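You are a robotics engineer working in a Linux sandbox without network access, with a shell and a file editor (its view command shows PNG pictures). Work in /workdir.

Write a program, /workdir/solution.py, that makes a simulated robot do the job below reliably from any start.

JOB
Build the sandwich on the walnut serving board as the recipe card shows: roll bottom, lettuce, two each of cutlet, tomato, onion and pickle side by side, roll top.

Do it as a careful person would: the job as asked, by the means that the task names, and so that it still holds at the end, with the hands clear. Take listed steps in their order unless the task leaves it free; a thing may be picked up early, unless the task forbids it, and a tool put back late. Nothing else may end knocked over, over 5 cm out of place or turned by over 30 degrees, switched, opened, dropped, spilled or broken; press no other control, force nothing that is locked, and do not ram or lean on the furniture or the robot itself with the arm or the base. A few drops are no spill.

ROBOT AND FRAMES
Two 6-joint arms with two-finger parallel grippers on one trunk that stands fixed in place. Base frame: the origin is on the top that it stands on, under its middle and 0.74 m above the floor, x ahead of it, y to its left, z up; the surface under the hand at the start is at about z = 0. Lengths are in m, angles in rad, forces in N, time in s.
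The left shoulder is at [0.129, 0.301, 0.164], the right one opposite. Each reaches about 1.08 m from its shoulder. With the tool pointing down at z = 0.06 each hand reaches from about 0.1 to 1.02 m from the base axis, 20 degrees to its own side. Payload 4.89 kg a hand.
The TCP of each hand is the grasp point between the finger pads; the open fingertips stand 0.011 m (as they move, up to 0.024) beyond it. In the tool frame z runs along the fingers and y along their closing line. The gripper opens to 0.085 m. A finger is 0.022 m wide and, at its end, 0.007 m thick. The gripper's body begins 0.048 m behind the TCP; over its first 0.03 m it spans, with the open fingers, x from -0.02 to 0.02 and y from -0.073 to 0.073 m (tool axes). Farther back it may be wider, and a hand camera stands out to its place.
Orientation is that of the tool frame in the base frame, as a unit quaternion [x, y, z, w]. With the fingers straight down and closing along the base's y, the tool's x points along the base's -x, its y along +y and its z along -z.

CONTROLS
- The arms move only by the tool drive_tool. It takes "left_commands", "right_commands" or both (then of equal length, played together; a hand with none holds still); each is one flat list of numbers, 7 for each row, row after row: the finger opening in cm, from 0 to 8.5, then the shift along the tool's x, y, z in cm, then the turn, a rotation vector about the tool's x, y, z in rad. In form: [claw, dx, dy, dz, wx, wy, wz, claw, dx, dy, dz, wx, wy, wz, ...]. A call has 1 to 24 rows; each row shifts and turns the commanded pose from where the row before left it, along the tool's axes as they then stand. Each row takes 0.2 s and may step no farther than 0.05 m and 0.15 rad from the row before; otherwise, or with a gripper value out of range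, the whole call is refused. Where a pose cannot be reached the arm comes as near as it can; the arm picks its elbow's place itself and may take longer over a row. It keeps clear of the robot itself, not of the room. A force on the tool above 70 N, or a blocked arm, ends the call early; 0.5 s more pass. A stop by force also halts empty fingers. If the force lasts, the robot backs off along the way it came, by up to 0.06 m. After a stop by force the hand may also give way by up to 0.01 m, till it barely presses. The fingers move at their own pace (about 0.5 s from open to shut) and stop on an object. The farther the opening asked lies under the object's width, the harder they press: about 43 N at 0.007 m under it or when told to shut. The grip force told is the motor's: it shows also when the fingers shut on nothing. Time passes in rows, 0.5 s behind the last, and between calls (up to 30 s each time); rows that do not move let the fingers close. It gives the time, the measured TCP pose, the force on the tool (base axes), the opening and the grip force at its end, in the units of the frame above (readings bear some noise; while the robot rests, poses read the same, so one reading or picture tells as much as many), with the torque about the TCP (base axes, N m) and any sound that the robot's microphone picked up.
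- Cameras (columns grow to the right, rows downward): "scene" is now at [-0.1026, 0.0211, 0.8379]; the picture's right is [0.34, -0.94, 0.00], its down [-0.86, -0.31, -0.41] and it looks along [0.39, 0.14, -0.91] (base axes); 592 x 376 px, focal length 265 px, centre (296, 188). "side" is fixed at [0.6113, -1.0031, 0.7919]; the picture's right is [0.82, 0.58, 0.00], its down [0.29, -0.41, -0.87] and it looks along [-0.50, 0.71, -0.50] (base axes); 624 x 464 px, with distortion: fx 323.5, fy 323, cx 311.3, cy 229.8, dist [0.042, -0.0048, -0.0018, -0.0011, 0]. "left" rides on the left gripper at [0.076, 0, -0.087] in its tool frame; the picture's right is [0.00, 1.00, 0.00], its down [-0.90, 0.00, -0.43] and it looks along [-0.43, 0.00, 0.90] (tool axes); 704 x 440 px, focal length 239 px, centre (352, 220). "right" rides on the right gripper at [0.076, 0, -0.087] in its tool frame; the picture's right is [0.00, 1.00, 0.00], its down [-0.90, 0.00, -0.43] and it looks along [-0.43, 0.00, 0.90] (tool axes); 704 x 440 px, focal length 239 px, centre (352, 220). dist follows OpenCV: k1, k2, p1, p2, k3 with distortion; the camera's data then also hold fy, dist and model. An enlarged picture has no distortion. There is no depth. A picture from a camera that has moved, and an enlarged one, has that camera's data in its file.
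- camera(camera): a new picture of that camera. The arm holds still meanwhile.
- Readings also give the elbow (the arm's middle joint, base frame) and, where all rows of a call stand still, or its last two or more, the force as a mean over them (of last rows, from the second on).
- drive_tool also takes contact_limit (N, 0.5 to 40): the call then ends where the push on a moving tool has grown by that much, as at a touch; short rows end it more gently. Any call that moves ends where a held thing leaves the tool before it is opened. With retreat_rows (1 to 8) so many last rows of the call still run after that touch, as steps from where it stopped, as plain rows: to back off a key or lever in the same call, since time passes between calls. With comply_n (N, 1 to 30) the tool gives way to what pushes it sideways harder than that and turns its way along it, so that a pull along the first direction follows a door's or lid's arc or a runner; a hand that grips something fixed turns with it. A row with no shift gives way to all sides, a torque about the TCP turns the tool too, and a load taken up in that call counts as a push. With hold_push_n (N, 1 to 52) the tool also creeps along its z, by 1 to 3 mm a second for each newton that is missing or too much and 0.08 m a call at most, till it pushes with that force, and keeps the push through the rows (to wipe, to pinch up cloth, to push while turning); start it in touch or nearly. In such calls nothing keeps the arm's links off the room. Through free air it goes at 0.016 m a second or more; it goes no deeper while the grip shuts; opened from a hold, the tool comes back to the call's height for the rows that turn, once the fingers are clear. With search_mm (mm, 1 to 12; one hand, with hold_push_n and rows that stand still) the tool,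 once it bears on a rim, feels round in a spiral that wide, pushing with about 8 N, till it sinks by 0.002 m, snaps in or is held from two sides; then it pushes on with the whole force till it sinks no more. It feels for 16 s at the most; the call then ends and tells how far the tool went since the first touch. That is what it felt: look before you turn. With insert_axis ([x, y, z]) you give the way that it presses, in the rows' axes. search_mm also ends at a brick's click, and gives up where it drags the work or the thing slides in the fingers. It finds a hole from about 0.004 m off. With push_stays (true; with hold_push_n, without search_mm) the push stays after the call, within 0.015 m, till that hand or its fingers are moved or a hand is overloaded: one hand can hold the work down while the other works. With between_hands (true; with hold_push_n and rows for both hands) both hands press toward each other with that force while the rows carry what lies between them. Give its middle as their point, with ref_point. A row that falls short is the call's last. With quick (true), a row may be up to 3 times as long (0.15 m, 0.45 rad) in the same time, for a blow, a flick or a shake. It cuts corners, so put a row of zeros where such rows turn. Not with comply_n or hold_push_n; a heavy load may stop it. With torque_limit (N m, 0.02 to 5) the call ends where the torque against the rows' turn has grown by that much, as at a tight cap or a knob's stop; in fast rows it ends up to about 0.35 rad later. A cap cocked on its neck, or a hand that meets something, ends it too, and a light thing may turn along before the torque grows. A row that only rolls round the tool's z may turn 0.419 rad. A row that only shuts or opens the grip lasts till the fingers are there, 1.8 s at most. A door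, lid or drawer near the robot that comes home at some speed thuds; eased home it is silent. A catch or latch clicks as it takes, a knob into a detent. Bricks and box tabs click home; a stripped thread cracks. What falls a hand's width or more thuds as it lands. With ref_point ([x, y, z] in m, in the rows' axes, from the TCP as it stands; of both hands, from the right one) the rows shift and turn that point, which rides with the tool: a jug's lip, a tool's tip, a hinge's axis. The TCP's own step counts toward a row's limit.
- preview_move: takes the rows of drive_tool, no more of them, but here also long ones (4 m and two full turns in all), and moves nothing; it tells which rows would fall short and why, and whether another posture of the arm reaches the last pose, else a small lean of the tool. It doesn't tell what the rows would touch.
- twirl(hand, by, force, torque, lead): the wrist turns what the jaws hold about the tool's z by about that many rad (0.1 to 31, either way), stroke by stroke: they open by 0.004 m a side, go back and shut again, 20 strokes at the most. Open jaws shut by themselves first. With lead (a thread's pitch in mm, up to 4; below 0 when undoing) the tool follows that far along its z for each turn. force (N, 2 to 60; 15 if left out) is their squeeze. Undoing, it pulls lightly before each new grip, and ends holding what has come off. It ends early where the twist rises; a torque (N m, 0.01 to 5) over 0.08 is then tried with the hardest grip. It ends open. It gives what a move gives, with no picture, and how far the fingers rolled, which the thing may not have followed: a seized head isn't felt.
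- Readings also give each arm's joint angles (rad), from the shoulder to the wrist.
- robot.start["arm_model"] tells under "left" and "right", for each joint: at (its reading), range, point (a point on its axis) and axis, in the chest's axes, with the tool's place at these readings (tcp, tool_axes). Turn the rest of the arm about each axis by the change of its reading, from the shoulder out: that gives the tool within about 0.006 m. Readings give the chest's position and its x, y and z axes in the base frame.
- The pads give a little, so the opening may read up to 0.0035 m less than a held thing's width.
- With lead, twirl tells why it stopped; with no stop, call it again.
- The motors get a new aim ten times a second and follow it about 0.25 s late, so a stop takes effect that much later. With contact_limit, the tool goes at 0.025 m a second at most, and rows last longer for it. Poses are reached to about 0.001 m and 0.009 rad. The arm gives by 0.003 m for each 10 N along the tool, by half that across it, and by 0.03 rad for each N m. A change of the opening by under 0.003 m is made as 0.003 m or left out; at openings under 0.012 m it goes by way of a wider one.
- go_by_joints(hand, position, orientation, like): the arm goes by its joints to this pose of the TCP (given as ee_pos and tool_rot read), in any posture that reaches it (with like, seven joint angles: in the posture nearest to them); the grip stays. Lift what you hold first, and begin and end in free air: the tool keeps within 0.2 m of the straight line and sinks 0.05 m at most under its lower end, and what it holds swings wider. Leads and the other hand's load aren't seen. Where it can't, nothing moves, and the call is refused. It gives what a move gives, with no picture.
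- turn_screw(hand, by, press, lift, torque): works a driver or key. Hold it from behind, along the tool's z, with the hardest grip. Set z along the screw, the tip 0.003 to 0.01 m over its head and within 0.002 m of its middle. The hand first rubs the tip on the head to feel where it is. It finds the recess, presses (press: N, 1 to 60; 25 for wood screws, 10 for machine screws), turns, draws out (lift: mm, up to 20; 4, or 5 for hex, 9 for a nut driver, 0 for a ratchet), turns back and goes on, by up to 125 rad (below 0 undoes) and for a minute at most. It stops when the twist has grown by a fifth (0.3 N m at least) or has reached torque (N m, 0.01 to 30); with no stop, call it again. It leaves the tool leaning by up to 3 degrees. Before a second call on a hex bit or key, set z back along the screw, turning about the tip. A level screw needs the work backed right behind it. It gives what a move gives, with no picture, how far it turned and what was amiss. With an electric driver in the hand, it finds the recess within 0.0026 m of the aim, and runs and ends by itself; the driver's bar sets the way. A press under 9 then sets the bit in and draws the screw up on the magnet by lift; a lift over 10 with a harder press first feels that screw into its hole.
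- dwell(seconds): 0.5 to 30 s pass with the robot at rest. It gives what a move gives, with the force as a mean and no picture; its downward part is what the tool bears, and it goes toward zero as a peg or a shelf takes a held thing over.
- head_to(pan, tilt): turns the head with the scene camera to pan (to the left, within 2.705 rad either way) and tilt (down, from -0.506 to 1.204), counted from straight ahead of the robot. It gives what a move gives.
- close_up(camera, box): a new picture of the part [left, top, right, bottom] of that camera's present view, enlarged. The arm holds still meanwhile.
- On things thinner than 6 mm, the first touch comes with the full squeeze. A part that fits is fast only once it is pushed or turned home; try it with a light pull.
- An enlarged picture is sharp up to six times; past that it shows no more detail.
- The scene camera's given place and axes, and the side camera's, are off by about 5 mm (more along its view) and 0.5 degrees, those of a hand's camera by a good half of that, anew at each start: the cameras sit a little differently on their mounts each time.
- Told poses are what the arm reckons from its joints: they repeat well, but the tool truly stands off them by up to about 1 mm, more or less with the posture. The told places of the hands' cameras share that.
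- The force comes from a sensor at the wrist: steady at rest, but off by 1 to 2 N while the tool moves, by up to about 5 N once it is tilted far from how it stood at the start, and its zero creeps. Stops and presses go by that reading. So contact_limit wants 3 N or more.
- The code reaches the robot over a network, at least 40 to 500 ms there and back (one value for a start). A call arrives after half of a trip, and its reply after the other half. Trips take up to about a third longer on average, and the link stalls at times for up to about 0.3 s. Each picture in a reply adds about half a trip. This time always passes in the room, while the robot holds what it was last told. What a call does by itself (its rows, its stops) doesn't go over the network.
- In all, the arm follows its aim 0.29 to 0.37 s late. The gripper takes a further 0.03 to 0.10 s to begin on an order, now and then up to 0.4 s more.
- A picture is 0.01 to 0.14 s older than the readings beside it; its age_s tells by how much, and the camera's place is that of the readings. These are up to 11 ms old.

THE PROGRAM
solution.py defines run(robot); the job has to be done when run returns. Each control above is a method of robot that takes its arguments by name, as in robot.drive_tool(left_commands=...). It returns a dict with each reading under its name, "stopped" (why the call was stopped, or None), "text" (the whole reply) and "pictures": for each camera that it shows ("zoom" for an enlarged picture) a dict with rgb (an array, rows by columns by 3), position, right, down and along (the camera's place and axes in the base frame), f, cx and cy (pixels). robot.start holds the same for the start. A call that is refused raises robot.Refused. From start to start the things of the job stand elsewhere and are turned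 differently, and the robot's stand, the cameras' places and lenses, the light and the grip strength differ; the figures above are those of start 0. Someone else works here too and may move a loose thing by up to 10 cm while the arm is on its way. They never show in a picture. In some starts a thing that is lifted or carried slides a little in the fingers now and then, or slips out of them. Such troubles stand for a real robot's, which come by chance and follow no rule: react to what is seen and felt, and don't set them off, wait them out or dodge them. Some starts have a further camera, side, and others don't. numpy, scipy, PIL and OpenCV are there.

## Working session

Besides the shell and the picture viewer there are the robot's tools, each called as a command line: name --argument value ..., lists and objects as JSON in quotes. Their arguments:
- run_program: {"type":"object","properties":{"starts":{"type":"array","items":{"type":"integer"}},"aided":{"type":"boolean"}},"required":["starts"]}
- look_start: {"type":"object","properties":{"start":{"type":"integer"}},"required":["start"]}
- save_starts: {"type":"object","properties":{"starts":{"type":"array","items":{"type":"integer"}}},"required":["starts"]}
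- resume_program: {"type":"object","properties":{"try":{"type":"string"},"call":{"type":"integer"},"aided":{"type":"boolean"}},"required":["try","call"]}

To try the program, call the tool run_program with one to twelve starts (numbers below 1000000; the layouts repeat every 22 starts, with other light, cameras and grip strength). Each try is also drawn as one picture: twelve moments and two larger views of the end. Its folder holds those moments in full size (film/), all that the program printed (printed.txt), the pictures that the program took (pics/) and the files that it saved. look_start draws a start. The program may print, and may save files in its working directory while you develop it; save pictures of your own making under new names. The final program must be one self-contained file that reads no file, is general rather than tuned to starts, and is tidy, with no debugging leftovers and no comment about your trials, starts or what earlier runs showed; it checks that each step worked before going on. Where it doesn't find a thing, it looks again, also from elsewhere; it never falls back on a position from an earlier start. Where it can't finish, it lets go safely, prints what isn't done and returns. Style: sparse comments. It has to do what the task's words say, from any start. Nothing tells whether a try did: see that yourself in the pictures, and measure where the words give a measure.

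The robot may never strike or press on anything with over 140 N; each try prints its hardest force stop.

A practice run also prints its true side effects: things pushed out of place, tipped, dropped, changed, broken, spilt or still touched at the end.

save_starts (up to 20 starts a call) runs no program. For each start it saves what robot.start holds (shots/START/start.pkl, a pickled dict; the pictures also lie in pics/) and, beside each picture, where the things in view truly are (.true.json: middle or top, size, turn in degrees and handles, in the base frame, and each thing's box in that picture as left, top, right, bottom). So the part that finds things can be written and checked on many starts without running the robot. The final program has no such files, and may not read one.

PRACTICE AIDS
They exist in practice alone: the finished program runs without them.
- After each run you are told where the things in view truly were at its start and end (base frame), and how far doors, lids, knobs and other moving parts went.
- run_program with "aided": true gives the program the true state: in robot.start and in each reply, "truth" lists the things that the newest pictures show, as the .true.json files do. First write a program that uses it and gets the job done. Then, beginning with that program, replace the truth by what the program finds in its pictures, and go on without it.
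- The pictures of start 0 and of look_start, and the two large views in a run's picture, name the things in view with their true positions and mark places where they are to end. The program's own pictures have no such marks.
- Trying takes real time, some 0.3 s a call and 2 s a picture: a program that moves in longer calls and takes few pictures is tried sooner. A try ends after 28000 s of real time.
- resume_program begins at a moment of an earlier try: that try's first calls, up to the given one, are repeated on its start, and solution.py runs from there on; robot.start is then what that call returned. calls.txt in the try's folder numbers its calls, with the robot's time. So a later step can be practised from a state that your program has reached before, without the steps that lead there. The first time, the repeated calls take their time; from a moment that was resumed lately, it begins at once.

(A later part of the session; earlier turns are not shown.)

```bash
        """Pictures of the whole table, then of the corners that the arms hide in those."""
        for x, y, z, yaw in ((0.27, 0.33, 0.45, 0.0), (0.20, 0.13, 0.30, -1.0), (0.37, 0.42, 0.28, 0.0), (0.28, 0.66, 0.32, 0.8)):
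            for arm in arms:
                goal = hand_down(x, y * arm.sign, z, yaw * arm.sign)
                if self.card is None and z < 0.4:
                    goal = goal.at_height(0.4)
                way = self.route(self.use(arm), goal)
                if way:
                    self.travel(arm, way)
                    yield arm.look()

    def note(self, view):
        """Remembers the loose food that a picture of the table shows."""
        without = [self.card.points] + ([self.stack()] if self.layers else [])
        for kind in FOODS:
            if kind not in self.layers:
                for piece in spot(view, kind, 0.7 * kind.height + 0.005, TABLE, without):
                    known = [old for old in self.sightings if old.kind is kind and apart(old.pose.p, piece.pose.p) < 0.03]
                    if piece.score > 0.5 and all(piece.score > old.score for old in known):
                        self.sightings = [old for old in self.sightings if old not in known] + [piece]

    def look_pair(self, arm, piece, enlarge=True):
        """Two pictures of the piece from a little apart."""
        out = piece.pose.p[:2] - arm.base
        for swing in np.roll([0.0, 0.6, -0.6, 1.2, -1.2], -self.setbacks):
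            for ahead in (max(0.04, 0.28 - np.linalg.norm(out)), 0.0):
                yaw = np.arctan2(out[1], out[0]) + swing
                height = 0.19 if piece.kind is BOARD else 0.13
                spots = [level(*piece.pose.p, yaw) @ hand_down(ahead, side, height) for side in (-0.045, 0.045)]
                spots.sort(key=lambda pose: apart(pose.p, arm.pose.p))
                if all(arm.strain(pose) < np.inf and self.is_clear(pose, FULL_OPENING) for pose in spots):
                    way = self.route(arm, spots[0], spots[1:])
                    if way:
                        views = []
                        for leg in (way, spots[1:]):
                            self.travel(arm, leg)
                            views.append(arm.look(piece if enlarge else None))
                        return views
        raise Trouble(f"the {arm.side} arm can't get a look at the {piece.kind.name}")

    def get_bearings(self):
        for arm in self.arms:
            self.park(arm)
        views = []
        for view in self.surveys(self.arms[::-1]):
            views.append(view)
            self.card = find_card(views) if len(views) > 1 else None
            if self.card:
                break
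        else:
            raise Trouble("the recipe card wasn't found")
        for view in views:
            self.note(view)
        self.find_board(views[::-1])

    def find_board(self, views=()):
        for view in chain(views, self.surveys(self.arms_for(self.arm.pose.p))):
            for guess in spot(view, BOARD, 0.012, TABLE, [self.card.points]):
                arm = self.use(self.arms_for(guess.pose.p)[0])
                board = measure(guess, self.look_pair(arm, guess), [self.card.points])
                if board:
                    turned = self.board is not None and abs(wrap(board.pose.yaw - self.board.pose.yaw)) > np.pi / 2
                    self.board = replace(board, pose=board.pose @ level(0, 0, 0, np.pi * turned))
                    return
        raise Trouble("the serving board wasn't found")

    def track_board(self, views, without=()):
        """Follows small changes in where the board is seen. False if it isn't there any more."""
        board = fit_outline(self.board, views, [0.005, 0.005, 0, 0, 0, 0.03], [self.stack(), *without])
        if board.score > 0.6:
            self.board = board
        return board.score > 0.6

    def find(self, kind):
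        """Takes a closer look at a loose piece of this kind."""
        surveys = self.surveys(self.arms_for(self.arm.pose.p))
        while True:
            guesses = [piece for piece in self.sightings if piece.kind is kind]
            if not guesses:
                view = next(surveys, None)
                if view is None:
                    raise Trouble(f"no loose {kind.name} was found")
                self.note(view)
                continue
            guess = max(guesses, key=lambda piece: piece.score + self.board.covers(piece.pose.p, 0.02))
            self.sightings.remove(guess)
            views = self.look_pair(self.use(self.arms_for(guess.pose.p)[0]), guess)
            piece = measure(guess, views, [self.card.points] + [piece.points for piece in self.filled])
            if piece:
                return piece, views
            self.sightings = [piece for piece in self.sightings if piece.kind is not kind]

    # Handling

    def approach(self, piece, views):
        """Brings a hand over the piece, ready for the best grasp that an arm can reach."""
        options = [grasp for grasp in grasps(piece, views) if self.is_clear(grasp.pose, grasp.opening, 0.006)]
        back = piece.pose.R[:, 2] * (piece.kind.height + 0.014 + max(0.0, -piece.kind.tips))
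        ranked = {arm: sorted(((grasp.cost + arm.strain(grasp.pose) + 0.6 * (arm is not self.arm), grasp) for grasp in options),
                              key=lambda option: option[0]) for arm in self.arms}
        arms = sorted(self.arms, key=lambda arm: ranked[arm][0][0] if options else 0.0)
        for limit in (2.0, 10.0):
            for arm in arms:
                choice = [grasp for cost, grasp in ranked[arm] if cost < limit][:40]
                in_the_way = apart(piece.pose.p, arm.base * [1, -1]) < 0.3
                for grasp in choice:
                    way = self.route(self.use(arm, in_the_way), grasp.pose.shifted(back), [grasp.pose])
                    if way:
                        arm.opening = grasp.opening
                        self.travel(arm, way)
                        return arm, grasp
        raise Trouble(f"neither arm reaches the {piece.kind.name}")

    def pick(self, piece, views):
        kind = piece.kind
        arm, grasp = self.approach(piece, views)
        freedom = [0.004, 0.004, 0, 0, 0, 0.0 if kind.is_round else 0.02]
        seen = fit_outline(piece, [arm.look()], freedom, reaches=(0.008, 0.004, 0.003))
        if seen.score < 0.4 or seen.miss(piece) > 0.008:
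            raise Trouble(f"the {kind.name} is no longer where it was")
        goal = seen.pose @ piece.pose.inverse() @ grasp.pose
        normal = piece.pose.R[:, 2]
        self.travel(arm, [goal.shifted(normal * ((arm.pose.p - goal.p) @ normal - 0.006))])
        short = arm.feel_down(goal)
        if short > 0.004:
            raise Trouble(f"a finger met something beside the {kind.name}")
        if short > 0.0012:
            arm.follow([arm.pose.shifted(normal * 0.002)])
        arm.set_opening(kind.width - kind.squeeze)
        for _ in range(2):
            if arm.grip_force < kind.hold:
                arm.set_opening(arm.opening - 0.003)
        if arm.grip_force < 0.6 * kind.hold:
            raise Trouble(f"the fingers didn't get hold of the {kind.name}")
        arm.load = replace(seen, pose=arm.pose.inverse() @ seen.pose)
        arm.taken_at = arm.pose
        self.carry(arm, [arm.pose.shifted(normal * 0.02)], 0.05)

    def carry(self, arm, way, speed=0.12):
        stop = arm.follow(way, speed)
        if stop or arm.grip_force < 0.25 * arm.load.kind.hold:
            self.check_load(arm)
        return not stop

    def check_load(self, arm):
        """Finds the held piece in a picture. Returns that picture."""
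        kind, view = arm.load.kind, arm.look()
        held = replace(arm.load, pose=view.tool @ arm.load.pose)
        between = view.share(kind.looks)[view.covered([held.pose.apply(kind.surface * [0.5, 0.6, 1])])]
        if arm.grip_force < 0.25 * kind.hold or (kind is LETTUCE and np.nan_to_num(between).mean() < 0.3):
            arm.load = None
            raise Trouble(f"the {kind.name} slipped from the fingers")
        if kind is not LETTUCE:
            freedom = [0.003, 0.003, 0.001, 0.03, 0.03, 0.0] if kind.is_round else [0.005, 0.001, 0.001, 0.02, 0.05, 0.02]
            held = fit_outline(held, [view], freedom)
            if held.score > 0.5:
                arm.load = replace(held, pose=view.tool.inverse() @ held.pose)
        return view

    def hand_for(self, arm, place):
        """The hand's pose that sets its load down on the place, with the fingertips above what is beneath."""
        pose = place @ arm.load.pose.inverse()
        lowest = pose.apply(tip_corners(arm.opening))[:, 2].min()
        return pose.shifted(UP * max(0.001, self.height + 0.0015 - lowest))

    def bring(self, arm, offset):
        """Carries the load to over its place. Returns the turn that it has there."""
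        kind = arm.load.kind
        for _ in range(3):
            slot = self.slot(kind, offset).pose
            spins = np.linspace(0, 2 * np.pi, 24 if kind.is_round else 2, endpoint=False)
            goals = [(spin, self.hand_for(arm, slot @ level(0, 0, 0, spin))) for spin in spins]
            goals.sort(key=lambda goal: arm.strain(goal[1]) + 0.1 * abs(arm.attitude(goal[1])[0] - arm.attitude(arm.pose)[0])
                       + 0.4 * abs(goal[1].R[:, 1] @ slot.R[:, 0]))
            for spin, goal in goals:
                if arm.strain(goal) < np.inf and self.is_clear(goal, kind.width + 0.016, 0.003):
                    way = self.route(arm, goal.shifted(UP * (0.03 if kind is LETTUCE else 0.02)), [goal])
                    if way:
                        break
            else:
                raise Trouble(f"the {arm.side} arm can't bring the {kind.name} to its place")
            if self.carry(arm, way):
                return spin
        raise Trouble(f"the {arm.side} arm keeps being stopped")

    def place(self, offset):
        arm = self.arm
        kind = arm.load.kind
        self.use(arm)
        spin = self.bring(arm, offset)
        view = self.check_load(arm)
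        if not self.track_board([view], [view.tool.apply(arm.load.points)]):
            print("the board isn't seen where it was")
        goal = self.hand_for(arm, self.slot(kind, offset).pose @ level(0, 0, 0, spin))
        self.carry(arm, [goal.shifted(UP * 0.014)], 0.05)
        if arm.feel_down(goal) > 0.0012:
            arm.follow([arm.pose.shifted(UP * 0.0005)])
        self.release(arm)

    def release(self, arm):
        if arm.load:
            arm.set_opening(arm.load.kind.width + 0.016)
            arm.load = None
        elif arm.opening < FULL_OPENING:
            arm.set_opening(arm.opening + 0.01)
        arm.follow([arm.pose.shifted(UP * 0.04)], 0.08)
        arm.opening = FULL_OPENING

    def let_go(self):
        """Puts a piece that is still held back where it was taken, and lifts the hand clear."""
        arm = self.arm
        if arm.load:
            way = self.route(arm, arm.taken_at.shifted(UP * 0.02))
            if way and not arm.follow(way, 0.12):
                arm.feel_down(arm.taken_at)
            else:
                arm.feel_down(arm.pose.at_height(arm.taken_at.p[2]))
        self.release(arm)

    # Building

    def check_layer(self, kind, offsets):
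        """Looks at the sandwich. Returns the places of this layer that are still to be filled."""
        views = self.look_pair(self.use(self.arms_for(self.board.pose.p)[0]), self.slot(kind, 0.0), enlarge=False)
        if not self.track_board(views):
            print("the board isn't seen where it was")
        self.filled, empty = [], []
        for offset in offsets:
            slot = self.slot(kind, offset)
            piece = fit_outline(slot, views, [0.01, 0.01, 0.005, 0.1, 0.1, 0.0 if kind.is_round else 0.1])
            lies_well = abs(piece.pose.p[2] - slot.pose.p[2]) < 0.006 and piece.miss(slot) < kind.play * (1 + 0.3 * self.setbacks)
            if piece.score > 0.5 and lies_well:
                self.filled.append(piece)
            else:
                empty.append(offset)
        plan = Plan.round_about(self.board.pose.p, 0.2)
        without = [self.card.points] + [piece.points for piece in self.filled]
        for z in (self.height, BOARD.height / 2) if empty else ():
            self.sightings += [piece for piece in spot(views[-1], kind, z + kind.height / 2, plan, without)
                               if self.board.covers(piece.pose.p, 0.02)]
        return empty

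    def lay(self, kind, offsets):
        empty, self.setbacks = list(offsets), 0
        while empty:
            if self.setbacks > 6:
                raise Trouble(f"the {kind.name} couldn't be laid")
            before = len(empty)
            piece, views = self.find(kind)
            try:
                self.pick(piece, views)
                self.place(min(empty, key=lambda offset: apart(self.slot(kind, offset).pose.p, piece.pose.p)))
            except Trouble as trouble:
                print(f"Trying again: {trouble}.")
                self.let_go()
            empty = self.check_layer(kind, offsets)
            self.setbacks += len(empty) >= before
        if kind is ROLL_BOTTOM:
            roll = self.board.pose.inverse() @ self.filled[0].pose
            self.axis = level(*roll.p[:2], 0, roll.yaw)
        self.layers.append(kind)
        self.filled = []

    def build(self):
        self.get_bearings()
        for kind, offsets in RECIPE:
            self.lay(kind, offsets)

    def stand_back(self):
        if self.arm.load:
            self.let_go()
        for arm in self.arms_for(self.arm.pose.p):
            self.park(arm)


def run(robot):
    cook = Cook(robot)
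    for step in (cook.build, cook.stand_back):
        try:
            step()
        except (Trouble, robot.Refused) as trouble:
            print(f"Stopped: {trouble}.")
    missing = [kind.name for kind, _ in RECIPE if kind not in cook.layers]
    print("Not done: " + ", ".join(missing) + "." if missing else "The sandwich is built.")
E
sed -i 's/^from functools import cached_property/from functools import cached_property\nfrom itertools import chain/' src/a_head.py
cat > dev/harness.py <<'E'


# ---------------- development harness ----------------
import pickle, time, traceback
_real_run = run
_S = dict(truth={}, clock=0, n=0, views=[], events=[])
_f = open('log.txt', 'w')
def _log(*a):
    _f.write('%6.1f ' % _S['clock'] + ' '.join(str(x) for x in a) + '\n'); _f.flush()
_print = print
def print(*a):
    _print('%.0f' % _S['clock'], *a); _log('PRINT', *a)
_TN = {'cutlet': 'fried cutlet', 'onion slice': 'red onion slice', 'serving board': 'walnut serving board'}
def _truth(piece):
    ts = [t for t in _S['truth'] if t['name'] == _TN.get(piece.kind.name, piece.kind.name)]
    return min(ts, key=lambda t: np.linalg.norm(np.array(t['centre']) - piece.pose.p)) if ts else None
def _d(piece):
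    if piece is None: return 'None'
    s = '%s %s yaw %.0f tilt %.1f q %.2f' % (piece.kind.name, (piece.pose.p * 1000).round(), np.degrees(piece.pose.yaw), np.degrees(piece.pose.tilt), piece.score)
    t = _truth(piece)
    if t:
        s += ' | err %s' % ((piece.pose.p - t['centre']) * 1000).round(1)
        if 'yaw' in t:
            if not piece.kind.is_round: s += ' dyaw %.1f' % np.degrees(wrap(piece.pose.yaw - np.radians(t['yaw'] + 90 * (piece.kind is CUTLET)), np.pi))
            s += ' true tilt %s' % t.get('tilt')
    return s
class _Robot:
    def __init__(s, r): s.r = r; s.start = r.start; s.Refused = r.Refused; s.calls = 0
    def __getattr__(s, name):
        def call(**k):
            s.calls += 1
            try: rep = getattr(s.r, name)(**k)
            except s.Refused as e:
                _log('REFUSED', name, e); raise
            _S['clock'] = rep.get('clock', _S['clock'])
            if name in ('camera', 'close_up'):
                _S['n'] += 1; _S['truth'] = rep.get('truth') or []
                for p in rep['pictures'].values(): p['_n'] = _S['n']
            if name == 'preview_move' and 'fall short' in rep['text']: _log('  preview:', rep['text'][:230].replace('\n', ' '))
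            if rep.get('stopped'): _log('  STOP call', s.calls, rep['stopped'])
            if name == 'drive_tool' and ('sound' in rep['text'] or 'thud' in rep['text']): _log('  SOUND', [l for l in rep['text'].split('\n') if 'sound' in l or 'thud' in l])
            return rep
        return call
_vi = View.__init__
def _view_init(s, picture, seat, mount, opening, gain):
    _vi(s, picture, seat, mount, opening, gain); s.n = picture.get('_n')
    _S['views'].append(dict(n=s.n, seat=(seat.p, seat.R), mount=mount, opening=opening, gain=gain, truth=_S['truth']))
View.__init__ = _view_init
def _pk(p): return None if p is None else (p.kind.name, p.pose.p, p.pose.R, p.score)
def _wrapf(name):
    f = globals()[name]
    def g(piece, views, *a, **k):
        r = f(piece, views, *a, **k)
        who = traceback.extract_stack()[-2].name
        _log('  ', name, 'in', who, [v.n for v in views], _d(r))
        _S['events'].append(dict(f=name, who=who, piece=_pk(piece), views=[v.n for v in views], a=a, k=k, r=_pk(r)))
        return r
    globals()[name] = g
for _n in ('fit_outline', 'measure'): _wrapf(_n)
def _wrapm(cls, name, after=None):
    f = getattr(cls, name)
    def g(s, *a, **k):
        if not after: _log(name, 'call', _R.calls, *[getattr(x, 'name', getattr(x, 'side', '')) for x in a])
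        r = f(s, *a, **k)
        if after: _log('  ', name, after(s, a, r))
        return r
    setattr(cls, name, g)
for _n in ('find', 'pick', 'place', 'check_layer', 'let_go', 'stand_back'): _wrapm(Cook, _n)
_wrapm(Cook, 'approach', lambda s, a, r: '%s open %.3f cost %.2f tool tilt %.0f twist %.2f at %s' % (r[0].side, r[1].opening, r[1].cost, np.degrees(r[1].pose.tilt), r[0].attitude(r[1].pose)[2], r[1].pose.p.round(4)))
_wrapm(Cook, 'carry', lambda s, a, r: '%s force %.2f width %.4f' % (r, a[0].grip_force, a[0].width))
_wrapm(Cook, 'check_layer', lambda s, a, r: 'empty %s misses %s' % (r, [round(min(p.miss(s.slot(a[0], o)) for o in a[1]) * 1000, 1) for p in s.filled]))
_wrapm(Arm, 'feel_down', lambda s, a, r: 'short %.1f mm z %.4f' % (r * 1000, s.pose.p[2]))
_wrapm(Arm, 'set_opening', lambda s, a, r: '%.4f -> %.4f force %.2f' % (s.opening, s.width, s.grip_force))
def run(robot):
    global _R
    _R = _Robot(robot); t0 = time.time()
    try: _real_run(_R)
    except Exception:
        _print(traceback.format_exc()); _log(traceback.format_exc())
    _log('real', round(time.time() - t0), 'cpu', round(time.process_time()), 'calls', _R.calls)
    pickle.dump(dict(views=_S['views'], events=_S['events']), open('log.pkl', 'wb'))
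E
cat > dev/mk.sh <<'E'
#!/bin/sh
cd /workdir; cat src/[a-z]_*.py $@ > solution.py; python3 -m pyflakes solution.py 2>/dev/null; python3 -c "import solution"; wc -l solution.py
E
chmod +x dev/mk.sh; printf '\n\n' >> src/b_palette.py; dev/mk.sh dev/harness.py; rm -f log.txt
```

```text
1184 solution.py
```

run_program --starts '[0,8]' --aided true

```text
start 0: the program ran to its end; ended at 589 s after 368 calls; force stops 0; side effects: none; picture: runs/009_start0/film.png
truly, at the start (base frame, m): roll bottom middle [0.234, 0.619, 0.01], turned 155.0 degrees; lettuce leaf middle [0.49, -0.094, 0.019], its own corners [[0.472, -0.031, 0.017], [0.453, -0.145, 0.018], [0.507, -0.154, 0.018], [0.528, -0.041, 0.017]], 100% lying open; fried cutlet middle [0.281, 0.338, 0.021], turned 57.0 degrees; fried cutlet middle [0.426, 0.305, 0.02], turned -169.0 degrees; tomato slice middle [0.461, 0.036, 0.005], turned -88.0 degrees; tomato slice middle [0.201, 0.169, 0.005], turned -114.0 degrees; red onion slice middle [0.135, 0.019, 0.005], turned 156.0 degrees; red onion slice middle [0.284, -0.033, 0.011], turned 64.0 degrees; pickle chip middle [0.118, -0.171, 0.005], turned -162.0 degrees; pickle chip middle [0.451, -0.323, 0.005], turned -21.0 degrees; roll top middle [0.315, 0.486, 0.013], turned 5.0 degrees; walnut serving board middle [0.338, 0.142, 0.008], turned -88.0 degrees; recipe card middle [0.646, 0.134, 0.133], turned -89.0 degrees; white prep mat middle [0.3, -0.122, 0.003], turned -88.0 degrees; small draining rack middle [0.349, 0.347, 0.007], turned -88.0 degrees
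truly, at the end (base frame, m): roll bottom middle [0.338, 0.142, 0.026], turned 92.0 degrees; lettuce leaf middle [0.337, 0.142, 0.037], its own corners [[0.306, 0.2, 0.038], [0.313, 0.084, 0.037], [0.367, 0.087, 0.038], [0.362, 0.203, 0.037]], 100% lying open; fried cutlet middle [0.34, 0.1, 0.045], turned 1.0 degrees; fried cutlet middle [0.336, 0.188, 0.045], turned -175.0 degrees; tomato slice middle [0.338, 0.1, 0.058], turned -147.0 degrees; tomato slice middle [0.336, 0.189, 0.058], turned -171.0 degrees; red onion slice middle [0.336, 0.189, 0.067], turned 128.0 degrees; red onion slice middle [0.34, 0.098, 0.067], turned 20.0 degrees; pickle chip middle [0.34, 0.097, 0.076], turned -143.0 degrees; pickle chip middle [0.338, 0.189, 0.076], turned 72.0 degrees; roll top middle [0.338, 0.143, 0.091]; walnut serving board middle [0.338, 0.142, 0.008], turned -88.0 degrees; small draining rack middle [0.349, 0.347, 0.007], turned -88.0 degrees
157 Trying again: the cutlet slipped from the fingers.
346 Trying again: the onion slice is no longer where it was.
522 the board isn't seen where it was
589 The sandwich is built.

start 8: the program ran to its end; ended at 367 s after 280 calls; force stops 0; side effects: none; picture: runs/009_start8/film.png
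truly, at the start (base frame, m): roll bottom middle [0.305, 0.554, 0.01], turned 112.0 degrees; lettuce leaf middle [0.46, -0.114, 0.019], its own corners [[0.436, -0.054, 0.017], [0.429, -0.169, 0.018], [0.483, -0.173, 0.018], [0.492, -0.057, 0.017]], 100% lying open; fried cutlet middle [0.285, 0.255, 0.021], turned -96.0 degrees; fried cutlet middle [0.395, 0.255, 0.021], turned -87.0 degrees; tomato slice middle [0.202, -0.154, 0.011], turned -119.0 degrees; tomato slice middle [0.462, 0.128, 0.005], turned 98.0 degrees; red onion slice middle [0.299, -0.415, 0.005], turned 50.0 degrees; red onion slice middle [0.408, -0.372, 0.005], turned -123.0 degrees; pickle chip middle [0.206, -0.059, 0.005], turned -48.0 degrees; pickle chip middle [0.306, -0.19, 0.011], turned 36.0 degrees; roll top middle [0.383, 0.385, 0.013], turned -178.0 degrees; walnut serving board middle [0.334, 0.07, 0.008], turned -91.0 degrees; recipe card middle [0.647, 0.117, 0.133], turned -95.0 degrees; small draining rack middle [0.34, 0.255, 0.007], turned -90.0 degrees
truly, at the end (base frame, m): roll bottom middle [0.335, 0.06, 0.026], turned 89.0 degrees; lettuce leaf middle [0.332, 0.058, 0.037], its own corners [[0.302, 0.117, 0.038], [0.306, 0.001, 0.037], [0.36, 0.002, 0.038], [0.359, 0.118, 0.037]], 100% lying open; fried cutlet middle [0.334, 0.107, 0.045], turned -179.0 degrees; fried cutlet middle [0.331, 0.019, 0.045], turned -178.0 degrees; tomato slice middle [0.331, 0.018, 0.058], turned -61.0 degrees; tomato slice middle [0.334, 0.104, 0.058], turned 157.0 degrees; red onion slice middle [0.207, -0.422, 0.005], turned 49.0 degrees; red onion slice middle [0.332, 0.016, 0.067], turned -19.0 degrees; pickle chip middle [0.206, -0.059, 0.005], turned -48.0 degrees; pickle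 chip middle [0.306, -0.19, 0.011], turned 36.0 degrees; roll top middle [0.383, 0.385, 0.013], turned -178.0 degrees; walnut serving board middle [0.334, 0.07, 0.008], turned -91.0 degrees; white prep mat middle [0.246, -0.241, 0.003], turned -73.0 degrees; upturned relish dish middle [0.46, -0.114, 0.01], turned -94.0 degrees
266 Trying again: the onion slice is no longer where it was.
354 Trying again: the right arm has no way to where it is needed.
365 Stopped: the right arm has no way to where it is needed.
365 Stopped: the right arm has no way to where it is needed.
365 Not done: onion slice, pickle chip, roll top.
```

View /workdir/runs/009_start0/film.png

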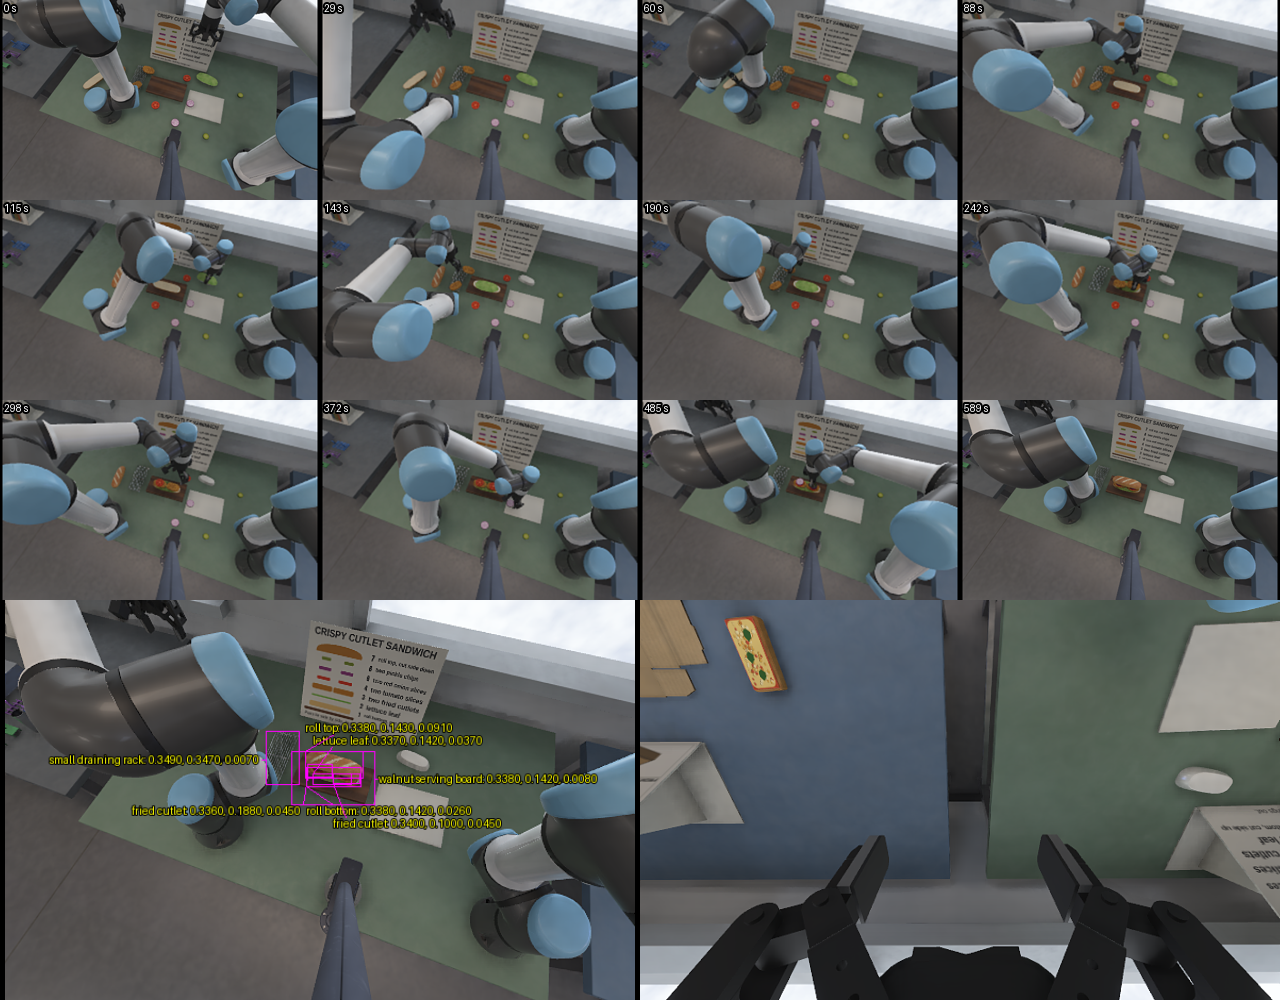

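```bash
cd /workdir; grep -v "in measure" runs/009_start0/log.txt | cut -c1-190 | head -150
```

```text
  35.6    measure in find_board [4, 6] serving board [339. 140.   8.] yaw 92 tilt 0.0 q 1.00 | err [ 1.2 -1.6  0. ] dyaw -0.3 true tilt 0
  35.6 find call 19 roll bottom
  45.5    measure in find [8, 10] roll bottom [235. 620.  10.] yaw 155 tilt 0.0 q 1.00 | err [0.6 1.  0. ] dyaw -0.2 true tilt 0
  45.5 pick call 26  
  53.2    approach left open 0.074 cost 0.68 tool tilt 0 twist 1.32 at [0.2346 0.62   0.0234]
  53.2    fit_outline in pick [11] roll bottom [231. 619.  10.] yaw 155 tilt 0.0 q 1.00 | err [-2.6  0.4  0. ] dyaw 0.1 true tilt 0
  60.2    feel_down short 1.6 mm z 0.0219
  63.4    set_opening 0.0480 -> 0.0463 force 2.30
  65.0    carry True force 1.70 width 0.0463
  65.0 place call 34 
  73.6    carry True force 2.20 width 0.0463
  73.6    fit_outline in check_load [12] roll bottom [338. 139.  46.] yaw 90 tilt 1.2 q 0.81 | err [-0.9  0.9  6.8]
  73.6    fit_outline in track_board [12] serving board [337. 144.   8.] yaw 92 tilt 0.0 q 1.00 | err [-1.   2.4  0. ] dyaw -0.2 true tilt 0
  75.8    carry True force 1.60 width 0.0463
  78.8    feel_down short 0.3 mm z 0.0428
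  80.3    set_opening 0.0740 -> 0.0744 force 0.20
  82.2 check_layer call 42 roll bottom 
  90.2    fit_outline in track_board [13, 14] serving board [339. 140.   8.] yaw 92 tilt 0.0 q 1.00 | err [ 1.5 -1.8  0. ] dyaw -0.3 true tilt 0
  90.2    fit_outline in check_layer [13, 14] roll bottom [339. 142.  30.] yaw 92 tilt 7.3 q 0.99 | err [ 1.1 -0.   4.3]
  90.2    check_layer empty [] misses [np.float64(1.9)]
  90.2 find call 47 lettuce leaf
  97.7    measure in find [16, 18] lettuce leaf [493. -95.  20.] yaw 80 tilt 0.0 q 0.98 | err [ 2.5 -0.7  0.9]
  97.7 pick call 54  
 102.7    approach left open 0.085 cost 0.00 tool tilt 0 twist -1.08 at [ 0.4925 -0.0947  0.0289]
 102.7    fit_outline in pick [19] lettuce leaf [491. -95.  20.] yaw 80 tilt 0.0 q 0.96 | err [ 0.8 -0.5  0.9]
 108.5    feel_down short 0.3 mm z 0.0292
 114.6    set_opening 0.0590 -> 0.0593 force 0.00
 116.4    carry True force 0.20 width 0.0593
 116.4 place call 61 
 121.1    carry True force 0.20 width 0.0593
 121.1    fit_outline in track_board [20] serving board [338. 140.   8.] yaw 92 tilt 0.0 q 0.96 | err [ 0.1 -2.4  0. ] dyaw -0.4 true tilt 0
 123.4    carry True force 0.00 width 0.0593
 126.5    feel_down short 0.8 mm z 0.0572
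 128.0    set_opening 0.0850 -> 0.0852 force 0.10
 129.9 check_layer call 68 lettuce leaf 
 135.3    fit_outline in track_board [21, 22] serving board [339. 140.   8.] yaw 92 tilt 0.0 q 1.00 | err [ 1.2 -1.6  0. ] dyaw -0.4 true tilt 0
 135.3    fit_outline in check_layer [21, 22] lettuce leaf [339. 142.  38.] yaw 93 tilt 1.6 q 0.94 | err [ 1.9 -0.3  1.3]
 135.3    check_layer empty [] misses [np.float64(1.2)]
 135.3 find call 73 cutlet
 141.9    measure in find [24, 26] cutlet [282. 338.  21.] yaw 145 tilt 0.0 q 1.00 | err [ 1.5 -0.3  0.4] dyaw -1.7 true tilt 0
 141.9 pick call 80  
 145.9    approach left open 0.071 cost 0.43 tool tilt 8 twist -0.73 at [0.2844 0.3364 0.0376]
 145.9    fit_outline in pick [27] cutlet [282. 337.  21.] yaw 145 tilt 0.0 q 1.00 | err [ 1.  -0.6  0.4] dyaw -1.5 true tilt 0
 152.3    feel_down short 1.2 mm z 0.0365
 155.2    set_opening 0.0505 -> 0.0523 force 7.20
 156.7   STOP call 88 stopped in row 3 (left hand): the held thing left the tool; the commanded pose is now the measured one
 156.7 PRINT Trying again: the cutlet slipped from the fingers.
 156.7 let_go call 89
 158.8    set_opening 0.0605 -> 0.0605 force 0.20
 160.7 check_layer call 91 cutlet 
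 166.2    fit_outline in track_board [29, 30] serving board [339. 140.   8.] yaw 92 tilt 0.0 q 1.00 | err [ 1.2 -1.7  0. ] dyaw -0.4 true tilt 0
 166.2    fit_outline in check_layer [29, 30] cutlet [345.  93.  35.] yaw 77 tilt 3.4 q 0.49 | err [ -81.2 -211.9   14.7] dyaw -23.9 true tilt 21
 166.2    fit_outline in check_layer [29, 30] cutlet [333. 190.  41.] yaw 74 tilt 12.0 q 0.47 | err [ -92.9 -115.    21.2] dyaw -27.5 true tilt 21
 166.2    check_layer empty [-0.0445, 0.0445] misses []
 166.2 find call 96 cutlet
 173.9    measure in find [32, 34] cutlet [429. 306.  21.] yaw 98 tilt 19.5 q 1.00 | err [2.7 0.7 0.5] dyaw -2.7 true tilt 21
 173.9 pick call 103  
 180.4    approach left open 0.071 cost 0.03 tool tilt 19 twist -1.26 at [0.4288 0.3008 0.0346]
 180.4    fit_outline in pick [35] cutlet [427. 302.  19.] yaw 99 tilt 19.5 q 1.00 | err [ 1.3 -2.7 -0.7] dyaw -2.3 true tilt 21
 187.0    feel_down short 0.6 mm z 0.0329
 188.6    set_opening 0.0505 -> 0.0523 force 5.70
 190.5    carry True force 4.70 width 0.0523
 190.5 place call 110 
 193.6    carry True force 5.80 width 0.0523
 193.6    fit_outline in check_load [36] cutlet [338. 187.  68.] yaw 91 tilt 1.7 q 0.98 | err [ 0.8 -1.5  0.8] dyaw -3.1 true tilt 1
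 193.6    fit_outline in track_board [36] serving board [338. 140.   8.] yaw 92 tilt 0.0 q 1.00 | err [-0.2 -1.7  0. ] dyaw -0.3 true tilt 0
 195.8    carry True force 5.20 width 0.0523
 198.9    feel_down short 0.6 mm z 0.0632
 200.4    set_opening 0.0710 -> 0.0715 force 0.10
 202.2 check_layer call 117 cutlet 
 208.7    fit_outline in track_board [37, 38] serving board [340. 141.   8.] yaw 92 tilt 0.0 q 1.00 | err [ 1.6 -0.6  0. ] dyaw -0.3 true tilt 0
 208.7    fit_outline in check_layer [37, 38] cutlet [346.  94.  34.] yaw 78 tilt 7.3 q 0.51 | err [ 11.5 -95.4 -11.1] dyaw -17.4 true tilt 0
 208.7    fit_outline in check_layer [37, 38] cutlet [338. 189.  45.] yaw 93 tilt 4.9 q 0.99 | err [ 3.1 -0.4  0.3] dyaw -2.2 true tilt 0
 208.7    check_layer empty [-0.0445] misses [np.float64(1.2)]
 208.7 find call 122 cutlet
 221.7    measure in find [41, 43] cutlet [282. 339.  20.] yaw 143 tilt 0.0 q 1.00 | err [ 1.2  0.2 -0.9] dyaw -1.8 true tilt 0
 221.7 pick call 132  
 227.6    approach left open 0.071 cost 0.47 tool tilt 8 twist -0.77 at [0.2841 0.3378 0.0364]
 227.6    fit_outline in pick [44] cutlet [282. 337.  20.] yaw 144 tilt 0.0 q 1.00 | err [ 1.5 -1.6 -0.9] dyaw -1.5 true tilt 0
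 234.3    feel_down short 0.6 mm z 0.0368
 235.8    set_opening 0.0505 -> 0.0521 force 4.70
 237.5    carry True force 3.80 width 0.0521
 237.5 place call 139 
 242.1    carry True force 4.60 width 0.0521
 242.1    fit_outline in check_load [45] cutlet [340.  98.  67.] yaw 93 tilt 4.1 q 1.00 | err [ 0.9 -1.6 -2.1] dyaw -0.2 true tilt 1
 242.1    fit_outline in track_board [45] serving board [338. 141.   8.] yaw 92 tilt 0.0 q 1.00 | err [ 0.4 -0.6  0. ] dyaw -0.3 true tilt 0
 244.3    carry True force 5.00 width 0.0521
 247.4    feel_down short 0.8 mm z 0.0653
 248.9    set_opening 0.0710 -> 0.0713 force 0.10
 250.8 check_layer call 146 cutlet 
 257.2    fit_outline in track_board [46, 47] serving board [339. 141.   8.] yaw 92 tilt 0.0 q 1.00 | err [ 1.5 -0.5  0. ] dyaw -0.3 true tilt 0
 257.2    fit_outline in check_layer [46, 47] cutlet [342. 100.  47.] yaw 90 tilt 1.2 q 0.99 | err [2.1 0.2 1.8] dyaw -0.7 true tilt 0
 257.2    fit_outline in check_layer [46, 47] cutlet [338. 189.  45.] yaw 93 tilt 6.5 q 0.98 | err [ 2.9 -0.4  0.2] dyaw -2.1 true tilt 0
 257.2    check_layer empty [] misses [np.float64(2.7), np.float64(1.2)]
 257.2 find call 151 tomato slice
 264.1    measure in find [49, 51] tomato slice [202. 167.   4.] yaw 0 tilt 0.0 q 1.00 | err [ 1.3 -2.1 -0.5] true tilt 0
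 264.1 pick call 158  
 268.8    approach left open 0.068 cost 0.10 tool tilt 0 twist 0.06 at [0.2023 0.1669 0.0232]
 268.8    fit_outline in pick [52] tomato slice [204. 168.   4.] yaw 0 tilt 0.0 q 1.00 | err [ 2.5 -1.2 -0.5] true tilt 0
 274.4    feel_down short 1.3 mm z 0.0224
 277.4    set_opening 0.0460 -> 0.0451 force 2.00
 279.0    carry True force 2.90 width 0.0451
 279.0 place call 166 
 283.1    carry True force 3.00 width 0.0451
 283.1    fit_outline in check_load [53] tomato slice [340. 188.  80.] yaw -58 tilt 7.1 q 0.98 | err [ 0.8 -2.8 -1.1] true tilt 0
 283.1    fit_outline in track_board [53] serving board [338. 140.   8.] yaw 92 tilt 0.0 q 1.00 | err [-0.2 -1.8  0. ] dyaw -0.3 true tilt 0
 285.3    carry True force 3.30 width 0.0451
 288.4    feel_down short 1.2 mm z 0.0813
 289.9    set_opening 0.0680 -> 0.0679 force 0.00
 291.7 check_layer call 173 tomato slice 
 297.0    fit_outline in track_board [54, 55] serving board [339. 140.   8.] yaw 92 tilt 0.0 q 1.00 | err [ 1.2 -1.8  0. ] dyaw -0.3 true tilt 0
 297.0    fit_outline in check_layer [54, 55] tomato slice [340.  97.  60.] yaw 92 tilt 0.0 q 0.00 | err [  5.4 -91.5   1.5] true tilt 0
 297.0    fit_outline in check_layer [54, 55] tomato slice [338. 188.  59.] yaw 92 tilt 7.6 q 1.00 | err [ 3.  -1.3  0.7] true tilt 0
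 297.0    check_layer empty [-0.0445] misses [np.float64(1.4)]
 297.0 find call 178 tomato slice
 303.4    measure in find [57, 59] tomato slice [463.  34.   4.] yaw 0 tilt 0.0 q 1.00 | err [ 2.  -2.  -0.5] true tilt 0
 303.4 pick call 185  
 307.5    approach left open 0.068 cost 0.07 tool tilt 0 twist -0.00 at [0.463  0.034  0.0232]
 307.5    fit_outline in pick [60] tomato slice [464.  35.   4.] yaw 0 tilt 0.0 q 1.00 | err [ 2.7 -1.1 -0.5] true tilt 0
 313.2    feel_down short 0.3 mm z 0.0231
 314.6    set_opening 0.0460 -> 0.0468 force 2.40
 316.4    carry True force 2.50 width 0.0468
 316.4 place call 192 
 320.3    carry True force 2.10 width 0.0463
 320.3    fit_outline in check_load [61] tomato slice [341.  98.  80.] yaw -58 tilt 6.7 q 1.00 | err [ 1.5 -3.2 -1.3] true tilt 0
 320.3    fit_outline in track_board [61] serving board [339. 140.   8.] yaw 92 tilt 0.0 q 1.00 | err [ 0.5 -1.9  0. ] dyaw -0.4 true tilt 0
 322.5    carry True force 1.80 width 0.0463
 325.8    feel_down short 1.0 mm z 0.0803
 327.3    set_opening 0.0680 -> 0.0684 force 0.10
 329.1 check_layer call 199 tomato slice 
 334.4    fit_outline in track_board [62, 63] serving board [339. 140.   8.] yaw 92 tilt 0.0 q 1.00 | err [ 1.4 -2.   0. ] dyaw -0.3 true tilt 0
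 334.4    fit_outline in check_layer [62, 63] tomato slice [340.  99.  61.] yaw 92 tilt 5.5 q 1.00 | err [ 2.  -1.1  2.6] true tilt 0
 334.4    fit_outline in check_layer [62, 63] tomato slice [338. 188.  59.] yaw 92 tilt 6.9 q 1.00 | err [ 3.  -1.4  1. ] true tilt 0
 334.4    check_layer empty [] misses [np.float64(1.6), np.float64(1.3)]
 334.4 find call 204 onion slice
 341.7    measure in find [65, 67] onion slice [136.  17.   4.] yaw 0 tilt 0.0 q 1.00 | err [ 0.9 -2.  -0.5] true tilt 0
 341.7 pick call 211  
 345.9    approach left open 0.064 cost 0.11 tool tilt 0 twist 0.01 at [0.1359 0.017  0.0235]
 345.9    fit_outline in pick [68] onion slice [136.  17.   4.] yaw 0 tilt 0.0 q 0.00 | err [ 36.9 -56.   -0.5] true tilt 0
 345.9 PRINT Trying again: the onion slice is no longer where it was.
 345.9 let_go call 214
 348.1    set_opening 0.0740 -> 0.0744 force 0.00
 350.0 check_layer call 216 onion slice 
 355.6    fit_outline in track_board [69, 70] serving board [339. 140.   8.] yaw 92 tilt 0.0 q 1.00 | err [ 1.2 -1.8  0. ] dyaw -0.3 true tilt 0
 355.6    fit_outline in check_layer [69, 70] onion slice [340.  98.  68.] yaw 92 tilt 0.0 q 0.00 | err [ 56.3 130.5  57.5] true tilt 0
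 355.6    fit_outline in check_layer [69, 70] onion slice [337. 186.  68.] yaw 92 tilt 0.0 q 0.00 | err [ 53.3 219.5  57.5] true tilt 0
 355.6    check_layer empty [-0.0445, 0.0445] misses []
 355.6 find call 221 onion slice
 361.8    measure in find [72, 74] onion slice [285. -34.  12.] yaw 0 tilt 7.4 q 1.00 | err [ 1.5 -0.7  1. ] true tilt 0
 361.8 pick call 228  
```

```bash
cd /workdir; grep -v "in measure" runs/009_start0/log.txt | cut -c1-170 | tail -n +151 | grep -v "carry\|call" | tail -48; echo; grep -v "in measure" runs/009_start8/log.txt | cut -c1-280 | tail -28
```

```text
 432.6    fit_outline in check_load [89] onion slice [338. 188.  89.] yaw -28 tilt 2.4 q 1.00 | err [ 1.2 -3.1 -0.8] true tilt 0
 432.6    fit_outline in track_board [89] serving board [338. 140.   8.] yaw 92 tilt 0.0 q 1.00 | err [-0.2 -1.9  0. ] dyaw -0.3 true tilt 0
 437.9    feel_down short 0.4 mm z 0.0895
 439.3    set_opening 0.0640 -> 0.0643 force 0.00
 447.5    fit_outline in track_board [90, 91] serving board [340. 141.   8.] yaw 92 tilt 0.0 q 1.00 | err [ 1.7 -0.7  0. ] dyaw -0.3 true tilt 0
 447.5    fit_outline in check_layer [90, 91] onion slice [342.  99.  69.] yaw 92 tilt 9.6 q 1.00 | err [ 2.2 -0.9  1.6] true tilt 0
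 447.5    fit_outline in check_layer [90, 91] onion slice [339. 188.  67.] yaw 92 tilt 10.8 q 1.00 | err [2.3 0.  0.5] true tilt 0
 447.5    check_layer empty [] misses [np.float64(1.4), np.float64(1.6)]
 461.1    measure in find [93, 95] pickle chip [ 118. -171.    7.] yaw -2 tilt 16.8 q 1.00 | err [0.4 0.3 2. ] true tilt 0
 465.4    approach right open 0.052 cost 0.22 tool tilt 17 twist 0.34 at [ 0.1194 -0.1645  0.0276]
 465.4    fit_outline in pick [96] pickle chip [ 119. -169.    6.] yaw -2 tilt 16.8 q 1.00 | err [1.4 2.2 1.4] true tilt 0
 471.1    feel_down short 0.7 mm z 0.0272
 472.5    set_opening 0.0315 -> 0.0319 force 1.70
 479.5    fit_outline in check_load [97] pickle chip [342.  98.  98.] yaw 17 tilt 3.8 q 1.00 | err [0.6 1.1 1.7] true tilt 17
 479.5    fit_outline in track_board [97] serving board [338. 144.   8.] yaw 92 tilt 0.0 q 1.00 | err [0.  1.5 0. ] dyaw 0.3 true tilt 0
 484.9    feel_down short 0.7 mm z 0.1013
 486.4    set_opening 0.0520 -> 0.0523 force 0.00
 493.5    fit_outline in track_board [98, 99] serving board [339. 143.   8.] yaw 92 tilt 0.0 q 1.00 | err [1.4 1.5 0. ] dyaw 0.5 true tilt 0
 493.5    fit_outline in check_layer [98, 99] pickle chip [342. 100.  77.] yaw 93 tilt 5.3 q 1.00 | err [2.  1.7 0.8] true tilt 0
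 493.5    fit_outline in check_layer [98, 99] pickle chip [335. 167.  83.] yaw 93 tilt 5.2 q 0.17 | err [-4.7 69.5  7.3] true tilt 0
 493.5    check_layer empty [0.0445] misses [np.float64(1.4)]
 501.7    measure in find [101, 103] pickle chip [ 452. -323.    4.] yaw -2 tilt 0.0 q 1.00 | err [ 0.7 -0.5 -0.5] true tilt 0
 505.9    approach right open 0.052 cost 0.09 tool tilt 0 twist 0.06 at [ 0.4517 -0.3235  0.0251]
 505.9    fit_outline in pick [104] pickle chip [ 453. -323.    4.] yaw -2 tilt 0.0 q 1.00 | err [ 1.6 -0.4 -0.5] true tilt 0
 511.5    feel_down short 0.4 mm z 0.0252
 513.0    set_opening 0.0315 -> 0.0319 force 2.00
 522.3    fit_outline in check_load [105] pickle chip [337. 190.  98.] yaw 93 tilt 1.8 q 1.00 | err [ 0.8  2.2 -0.4] true tilt 0
 522.3    fit_outline in track_board [105] serving board [339. 143.   8.] yaw 92 tilt 0.0 q 0.27 | err [0.9 1.5 0. ] dyaw 0.2 true tilt 0
 522.3 PRINT the board isn't seen where it was
 527.6    feel_down short 0.9 mm z 0.1002
 529.1    set_opening 0.0520 -> 0.0516 force 0.00
 536.2    fit_outline in track_board [106, 107] serving board [339. 143.   8.] yaw 92 tilt 0.0 q 1.00 | err [1.2 1.5 0. ] dyaw 0.4 true tilt 0
 536.2    fit_outline in check_layer [106, 107] pickle chip [342. 100.  78.] yaw 92 tilt 10.2 q 1.00 | err [1.8 1.8 1.9] true tilt 0
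 536.2    fit_outline in check_layer [106, 107] pickle chip [339. 188.  76.] yaw 93 tilt 2.7 q 1.00 | err [1.2 0.9 0.2] true tilt 0
 536.2    check_layer empty [] misses [np.float64(1.4), np.float64(3.1)]
 548.8    measure in find [109, 111] roll top [317. 486.  13.] yaw 5 tilt 0.0 q 0.99 | err [ 2.5 -0.4  0. ] dyaw -0.5 true tilt 0
 552.8    approach left open 0.074 cost 0.15 tool tilt 0 twist -0.70 at [0.3175 0.4856 0.0237]
 552.8    fit_outline in pick [112] roll top [316. 486.  13.] yaw 5 tilt 0.0 q 0.93 | err [ 1.5 -0.1  0. ] dyaw -0.4 true tilt 0
 560.6    feel_down short 1.1 mm z 0.0228
 562.3    set_opening 0.0460 -> 0.0444 force 2.70
 569.6    fit_outline in check_load [113] roll top [341. 144. 116.] yaw -88 tilt 3.6 q 0.90 | err [ 0.9 -3.3  6.3]
 569.6    fit_outline in track_board [113] serving board [337. 139.   8.] yaw 91 tilt 0.0 q 0.97 | err [-0.7 -2.9  0. ] dyaw -0.7 true tilt 0
 574.9    feel_down short 0.8 mm z 0.1065
 576.3    set_opening 0.0740 -> 0.0744 force 0.00
 583.5    fit_outline in track_board [114, 115] serving board [339. 140.   8.] yaw 92 tilt 0.0 q 1.00 | err [ 1.1 -1.6  0. ] dyaw -0.3 true tilt 0
 583.5    fit_outline in check_layer [114, 115] roll top [339. 141.  89.] yaw 92 tilt 1.4 q 0.93 | err [ 2.4 -1.6 -1.8]
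 583.5    check_layer empty [] misses [np.float64(1.2)]
 589.0 PRINT The sandwich is built.

 350.9    feel_down short 0.5 mm z 0.0233
 352.1    set_opening 0.0445 -> 0.0461 force 2.10
 353.6    carry True force 2.20 width 0.0461
 353.6 place call 261 
 353.6   preview: right hand would fall short: row 4, 5, 6, 7, 8, 9 (row 4: the arm would meet the other arm; short by 0.071 m and 0.0 rad; no clear posture reaches the last pose from here)
 353.6   preview: right hand would fall short: row 3, 4, 5, 6, 7, 8, 9, 10, 11, 12 (row 3: the arm would meet the other arm; short by 0.018 m and 0.0 rad; no clear posture reaches the last pose from here)
 353.6   preview: right hand would fall short: row 4, 5, 6, 7, 8, 9 (row 4: the arm would meet the other arm; short by 0.068 m and 0.0 rad; no clear posture reaches the last pose from here)
 353.6   preview: right hand would fall short: row 3, 4, 5, 6, 7, 8, 9, 10, 11, 12 (row 3: the arm would meet the other arm; short by 0.018 m and 0.0 rad; no clear posture reaches the last pose from here)
 353.6 PRINT Trying again: the right arm has no way to where it is needed.
 353.6 let_go call 265
 353.6   preview: left hand would fall short: row 1, 5 (row 1: the arm would meet the other arm; short by 0.018 m and 0.0 rad; another posture of the arm reaches the last pose)
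 353.6   preview: left hand would fall short: row 1, 2 (row 1: the arm would meet the other arm; short by 0.018 m and 0.0 rad; another posture of the arm reaches the last pose)
 360.8    feel_down short 0.1 mm z 0.0236
 362.0    set_opening 0.0640 -> 0.0641 force 0.10
 364.9 check_layer call 272 onion slice 
 364.9   preview: right hand would fall short: row 3, 4, 5, 6, 7, 8, 9 (row 3: the arm would meet the other arm; short by 0.074 m and 0.0 rad; no clear posture reaches the last pose from here)
 364.9   preview: right hand would fall short: row 3, 4, 5, 6, 7, 8, 9, 10, 11, 12 (row 3: the arm would meet the other arm; short by 0.088 m and 0.0 rad; no clear posture reaches the last pose from here)
 364.9   preview: right hand would fall short: row 3, 4, 5, 6, 7, 8, 9 (row 3: the arm would meet the other arm; short by 0.074 m and 0.0 rad; no clear posture reaches the last pose from here)
 364.9   preview: right hand would fall short: row 3, 4, 5, 6, 7, 8, 9, 10, 11, 12 (row 3: the arm would meet the other arm; short by 0.088 m and 0.0 rad; no clear posture reaches the last pose from here)
 364.9 PRINT Stopped: the right arm has no way to where it is needed.
 364.9 stand_back call 276
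 364.9   preview: right hand would fall short: row 3, 4, 5, 6, 7, 8, 9 (row 3: the arm would meet the other arm; short by 0.074 m and 0.0 rad; no clear posture reaches the last pose from here)
 364.9   preview: right hand would fall short: row 3, 4, 5, 6, 7, 8, 9, 10, 11, 12 (row 3: the arm would meet the other arm; short by 0.088 m and 0.0 rad; no clear posture reaches the last pose from here)
 364.9   preview: right hand would fall short: row 3, 4, 5, 6, 7, 8, 9 (row 3: the arm would meet the other arm; short by 0.074 m and 0.0 rad; no clear posture reaches the last pose from here)
 364.9   preview: right hand would fall short: row 3, 4, 5, 6, 7, 8, 9, 10, 11, 12 (row 3: the arm would meet the other arm; short by 0.088 m and 0.0 rad; no clear posture reaches the last pose from here)
 364.9 PRINT Stopped: the right arm has no way to where it is needed.
 364.9 PRINT Not done: onion slice, pickle chip, roll top.
 364.9 real 399 cpu 22 calls 280
```

```bash
cd /workdir; sed -n '84,92p' runs/009_start0/calls.txt | cut -c1-400; ls runs/009_start0/pics | sed -n '28,36p'; ls runs/009_start0
```

```text
84 148.0 s drive_tool
85 152.3 s drive_tool
86 153.8 s drive_tool
87 155.2 s drive_tool
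88 156.7 s drive_tool
89 157.1 s camera
90 158.8 s drive_tool
91 160.7 s drive_tool
92 161.1 s preview_move
032_zoom.png
036_left.json
036_left.png
049_left.json
049_left.png
058_left.json
058_left.png
060_left.json
060_left.png
calls.txt
film
film.png
log.pkl
log.txt
pics
printed.txt
solution.py
```

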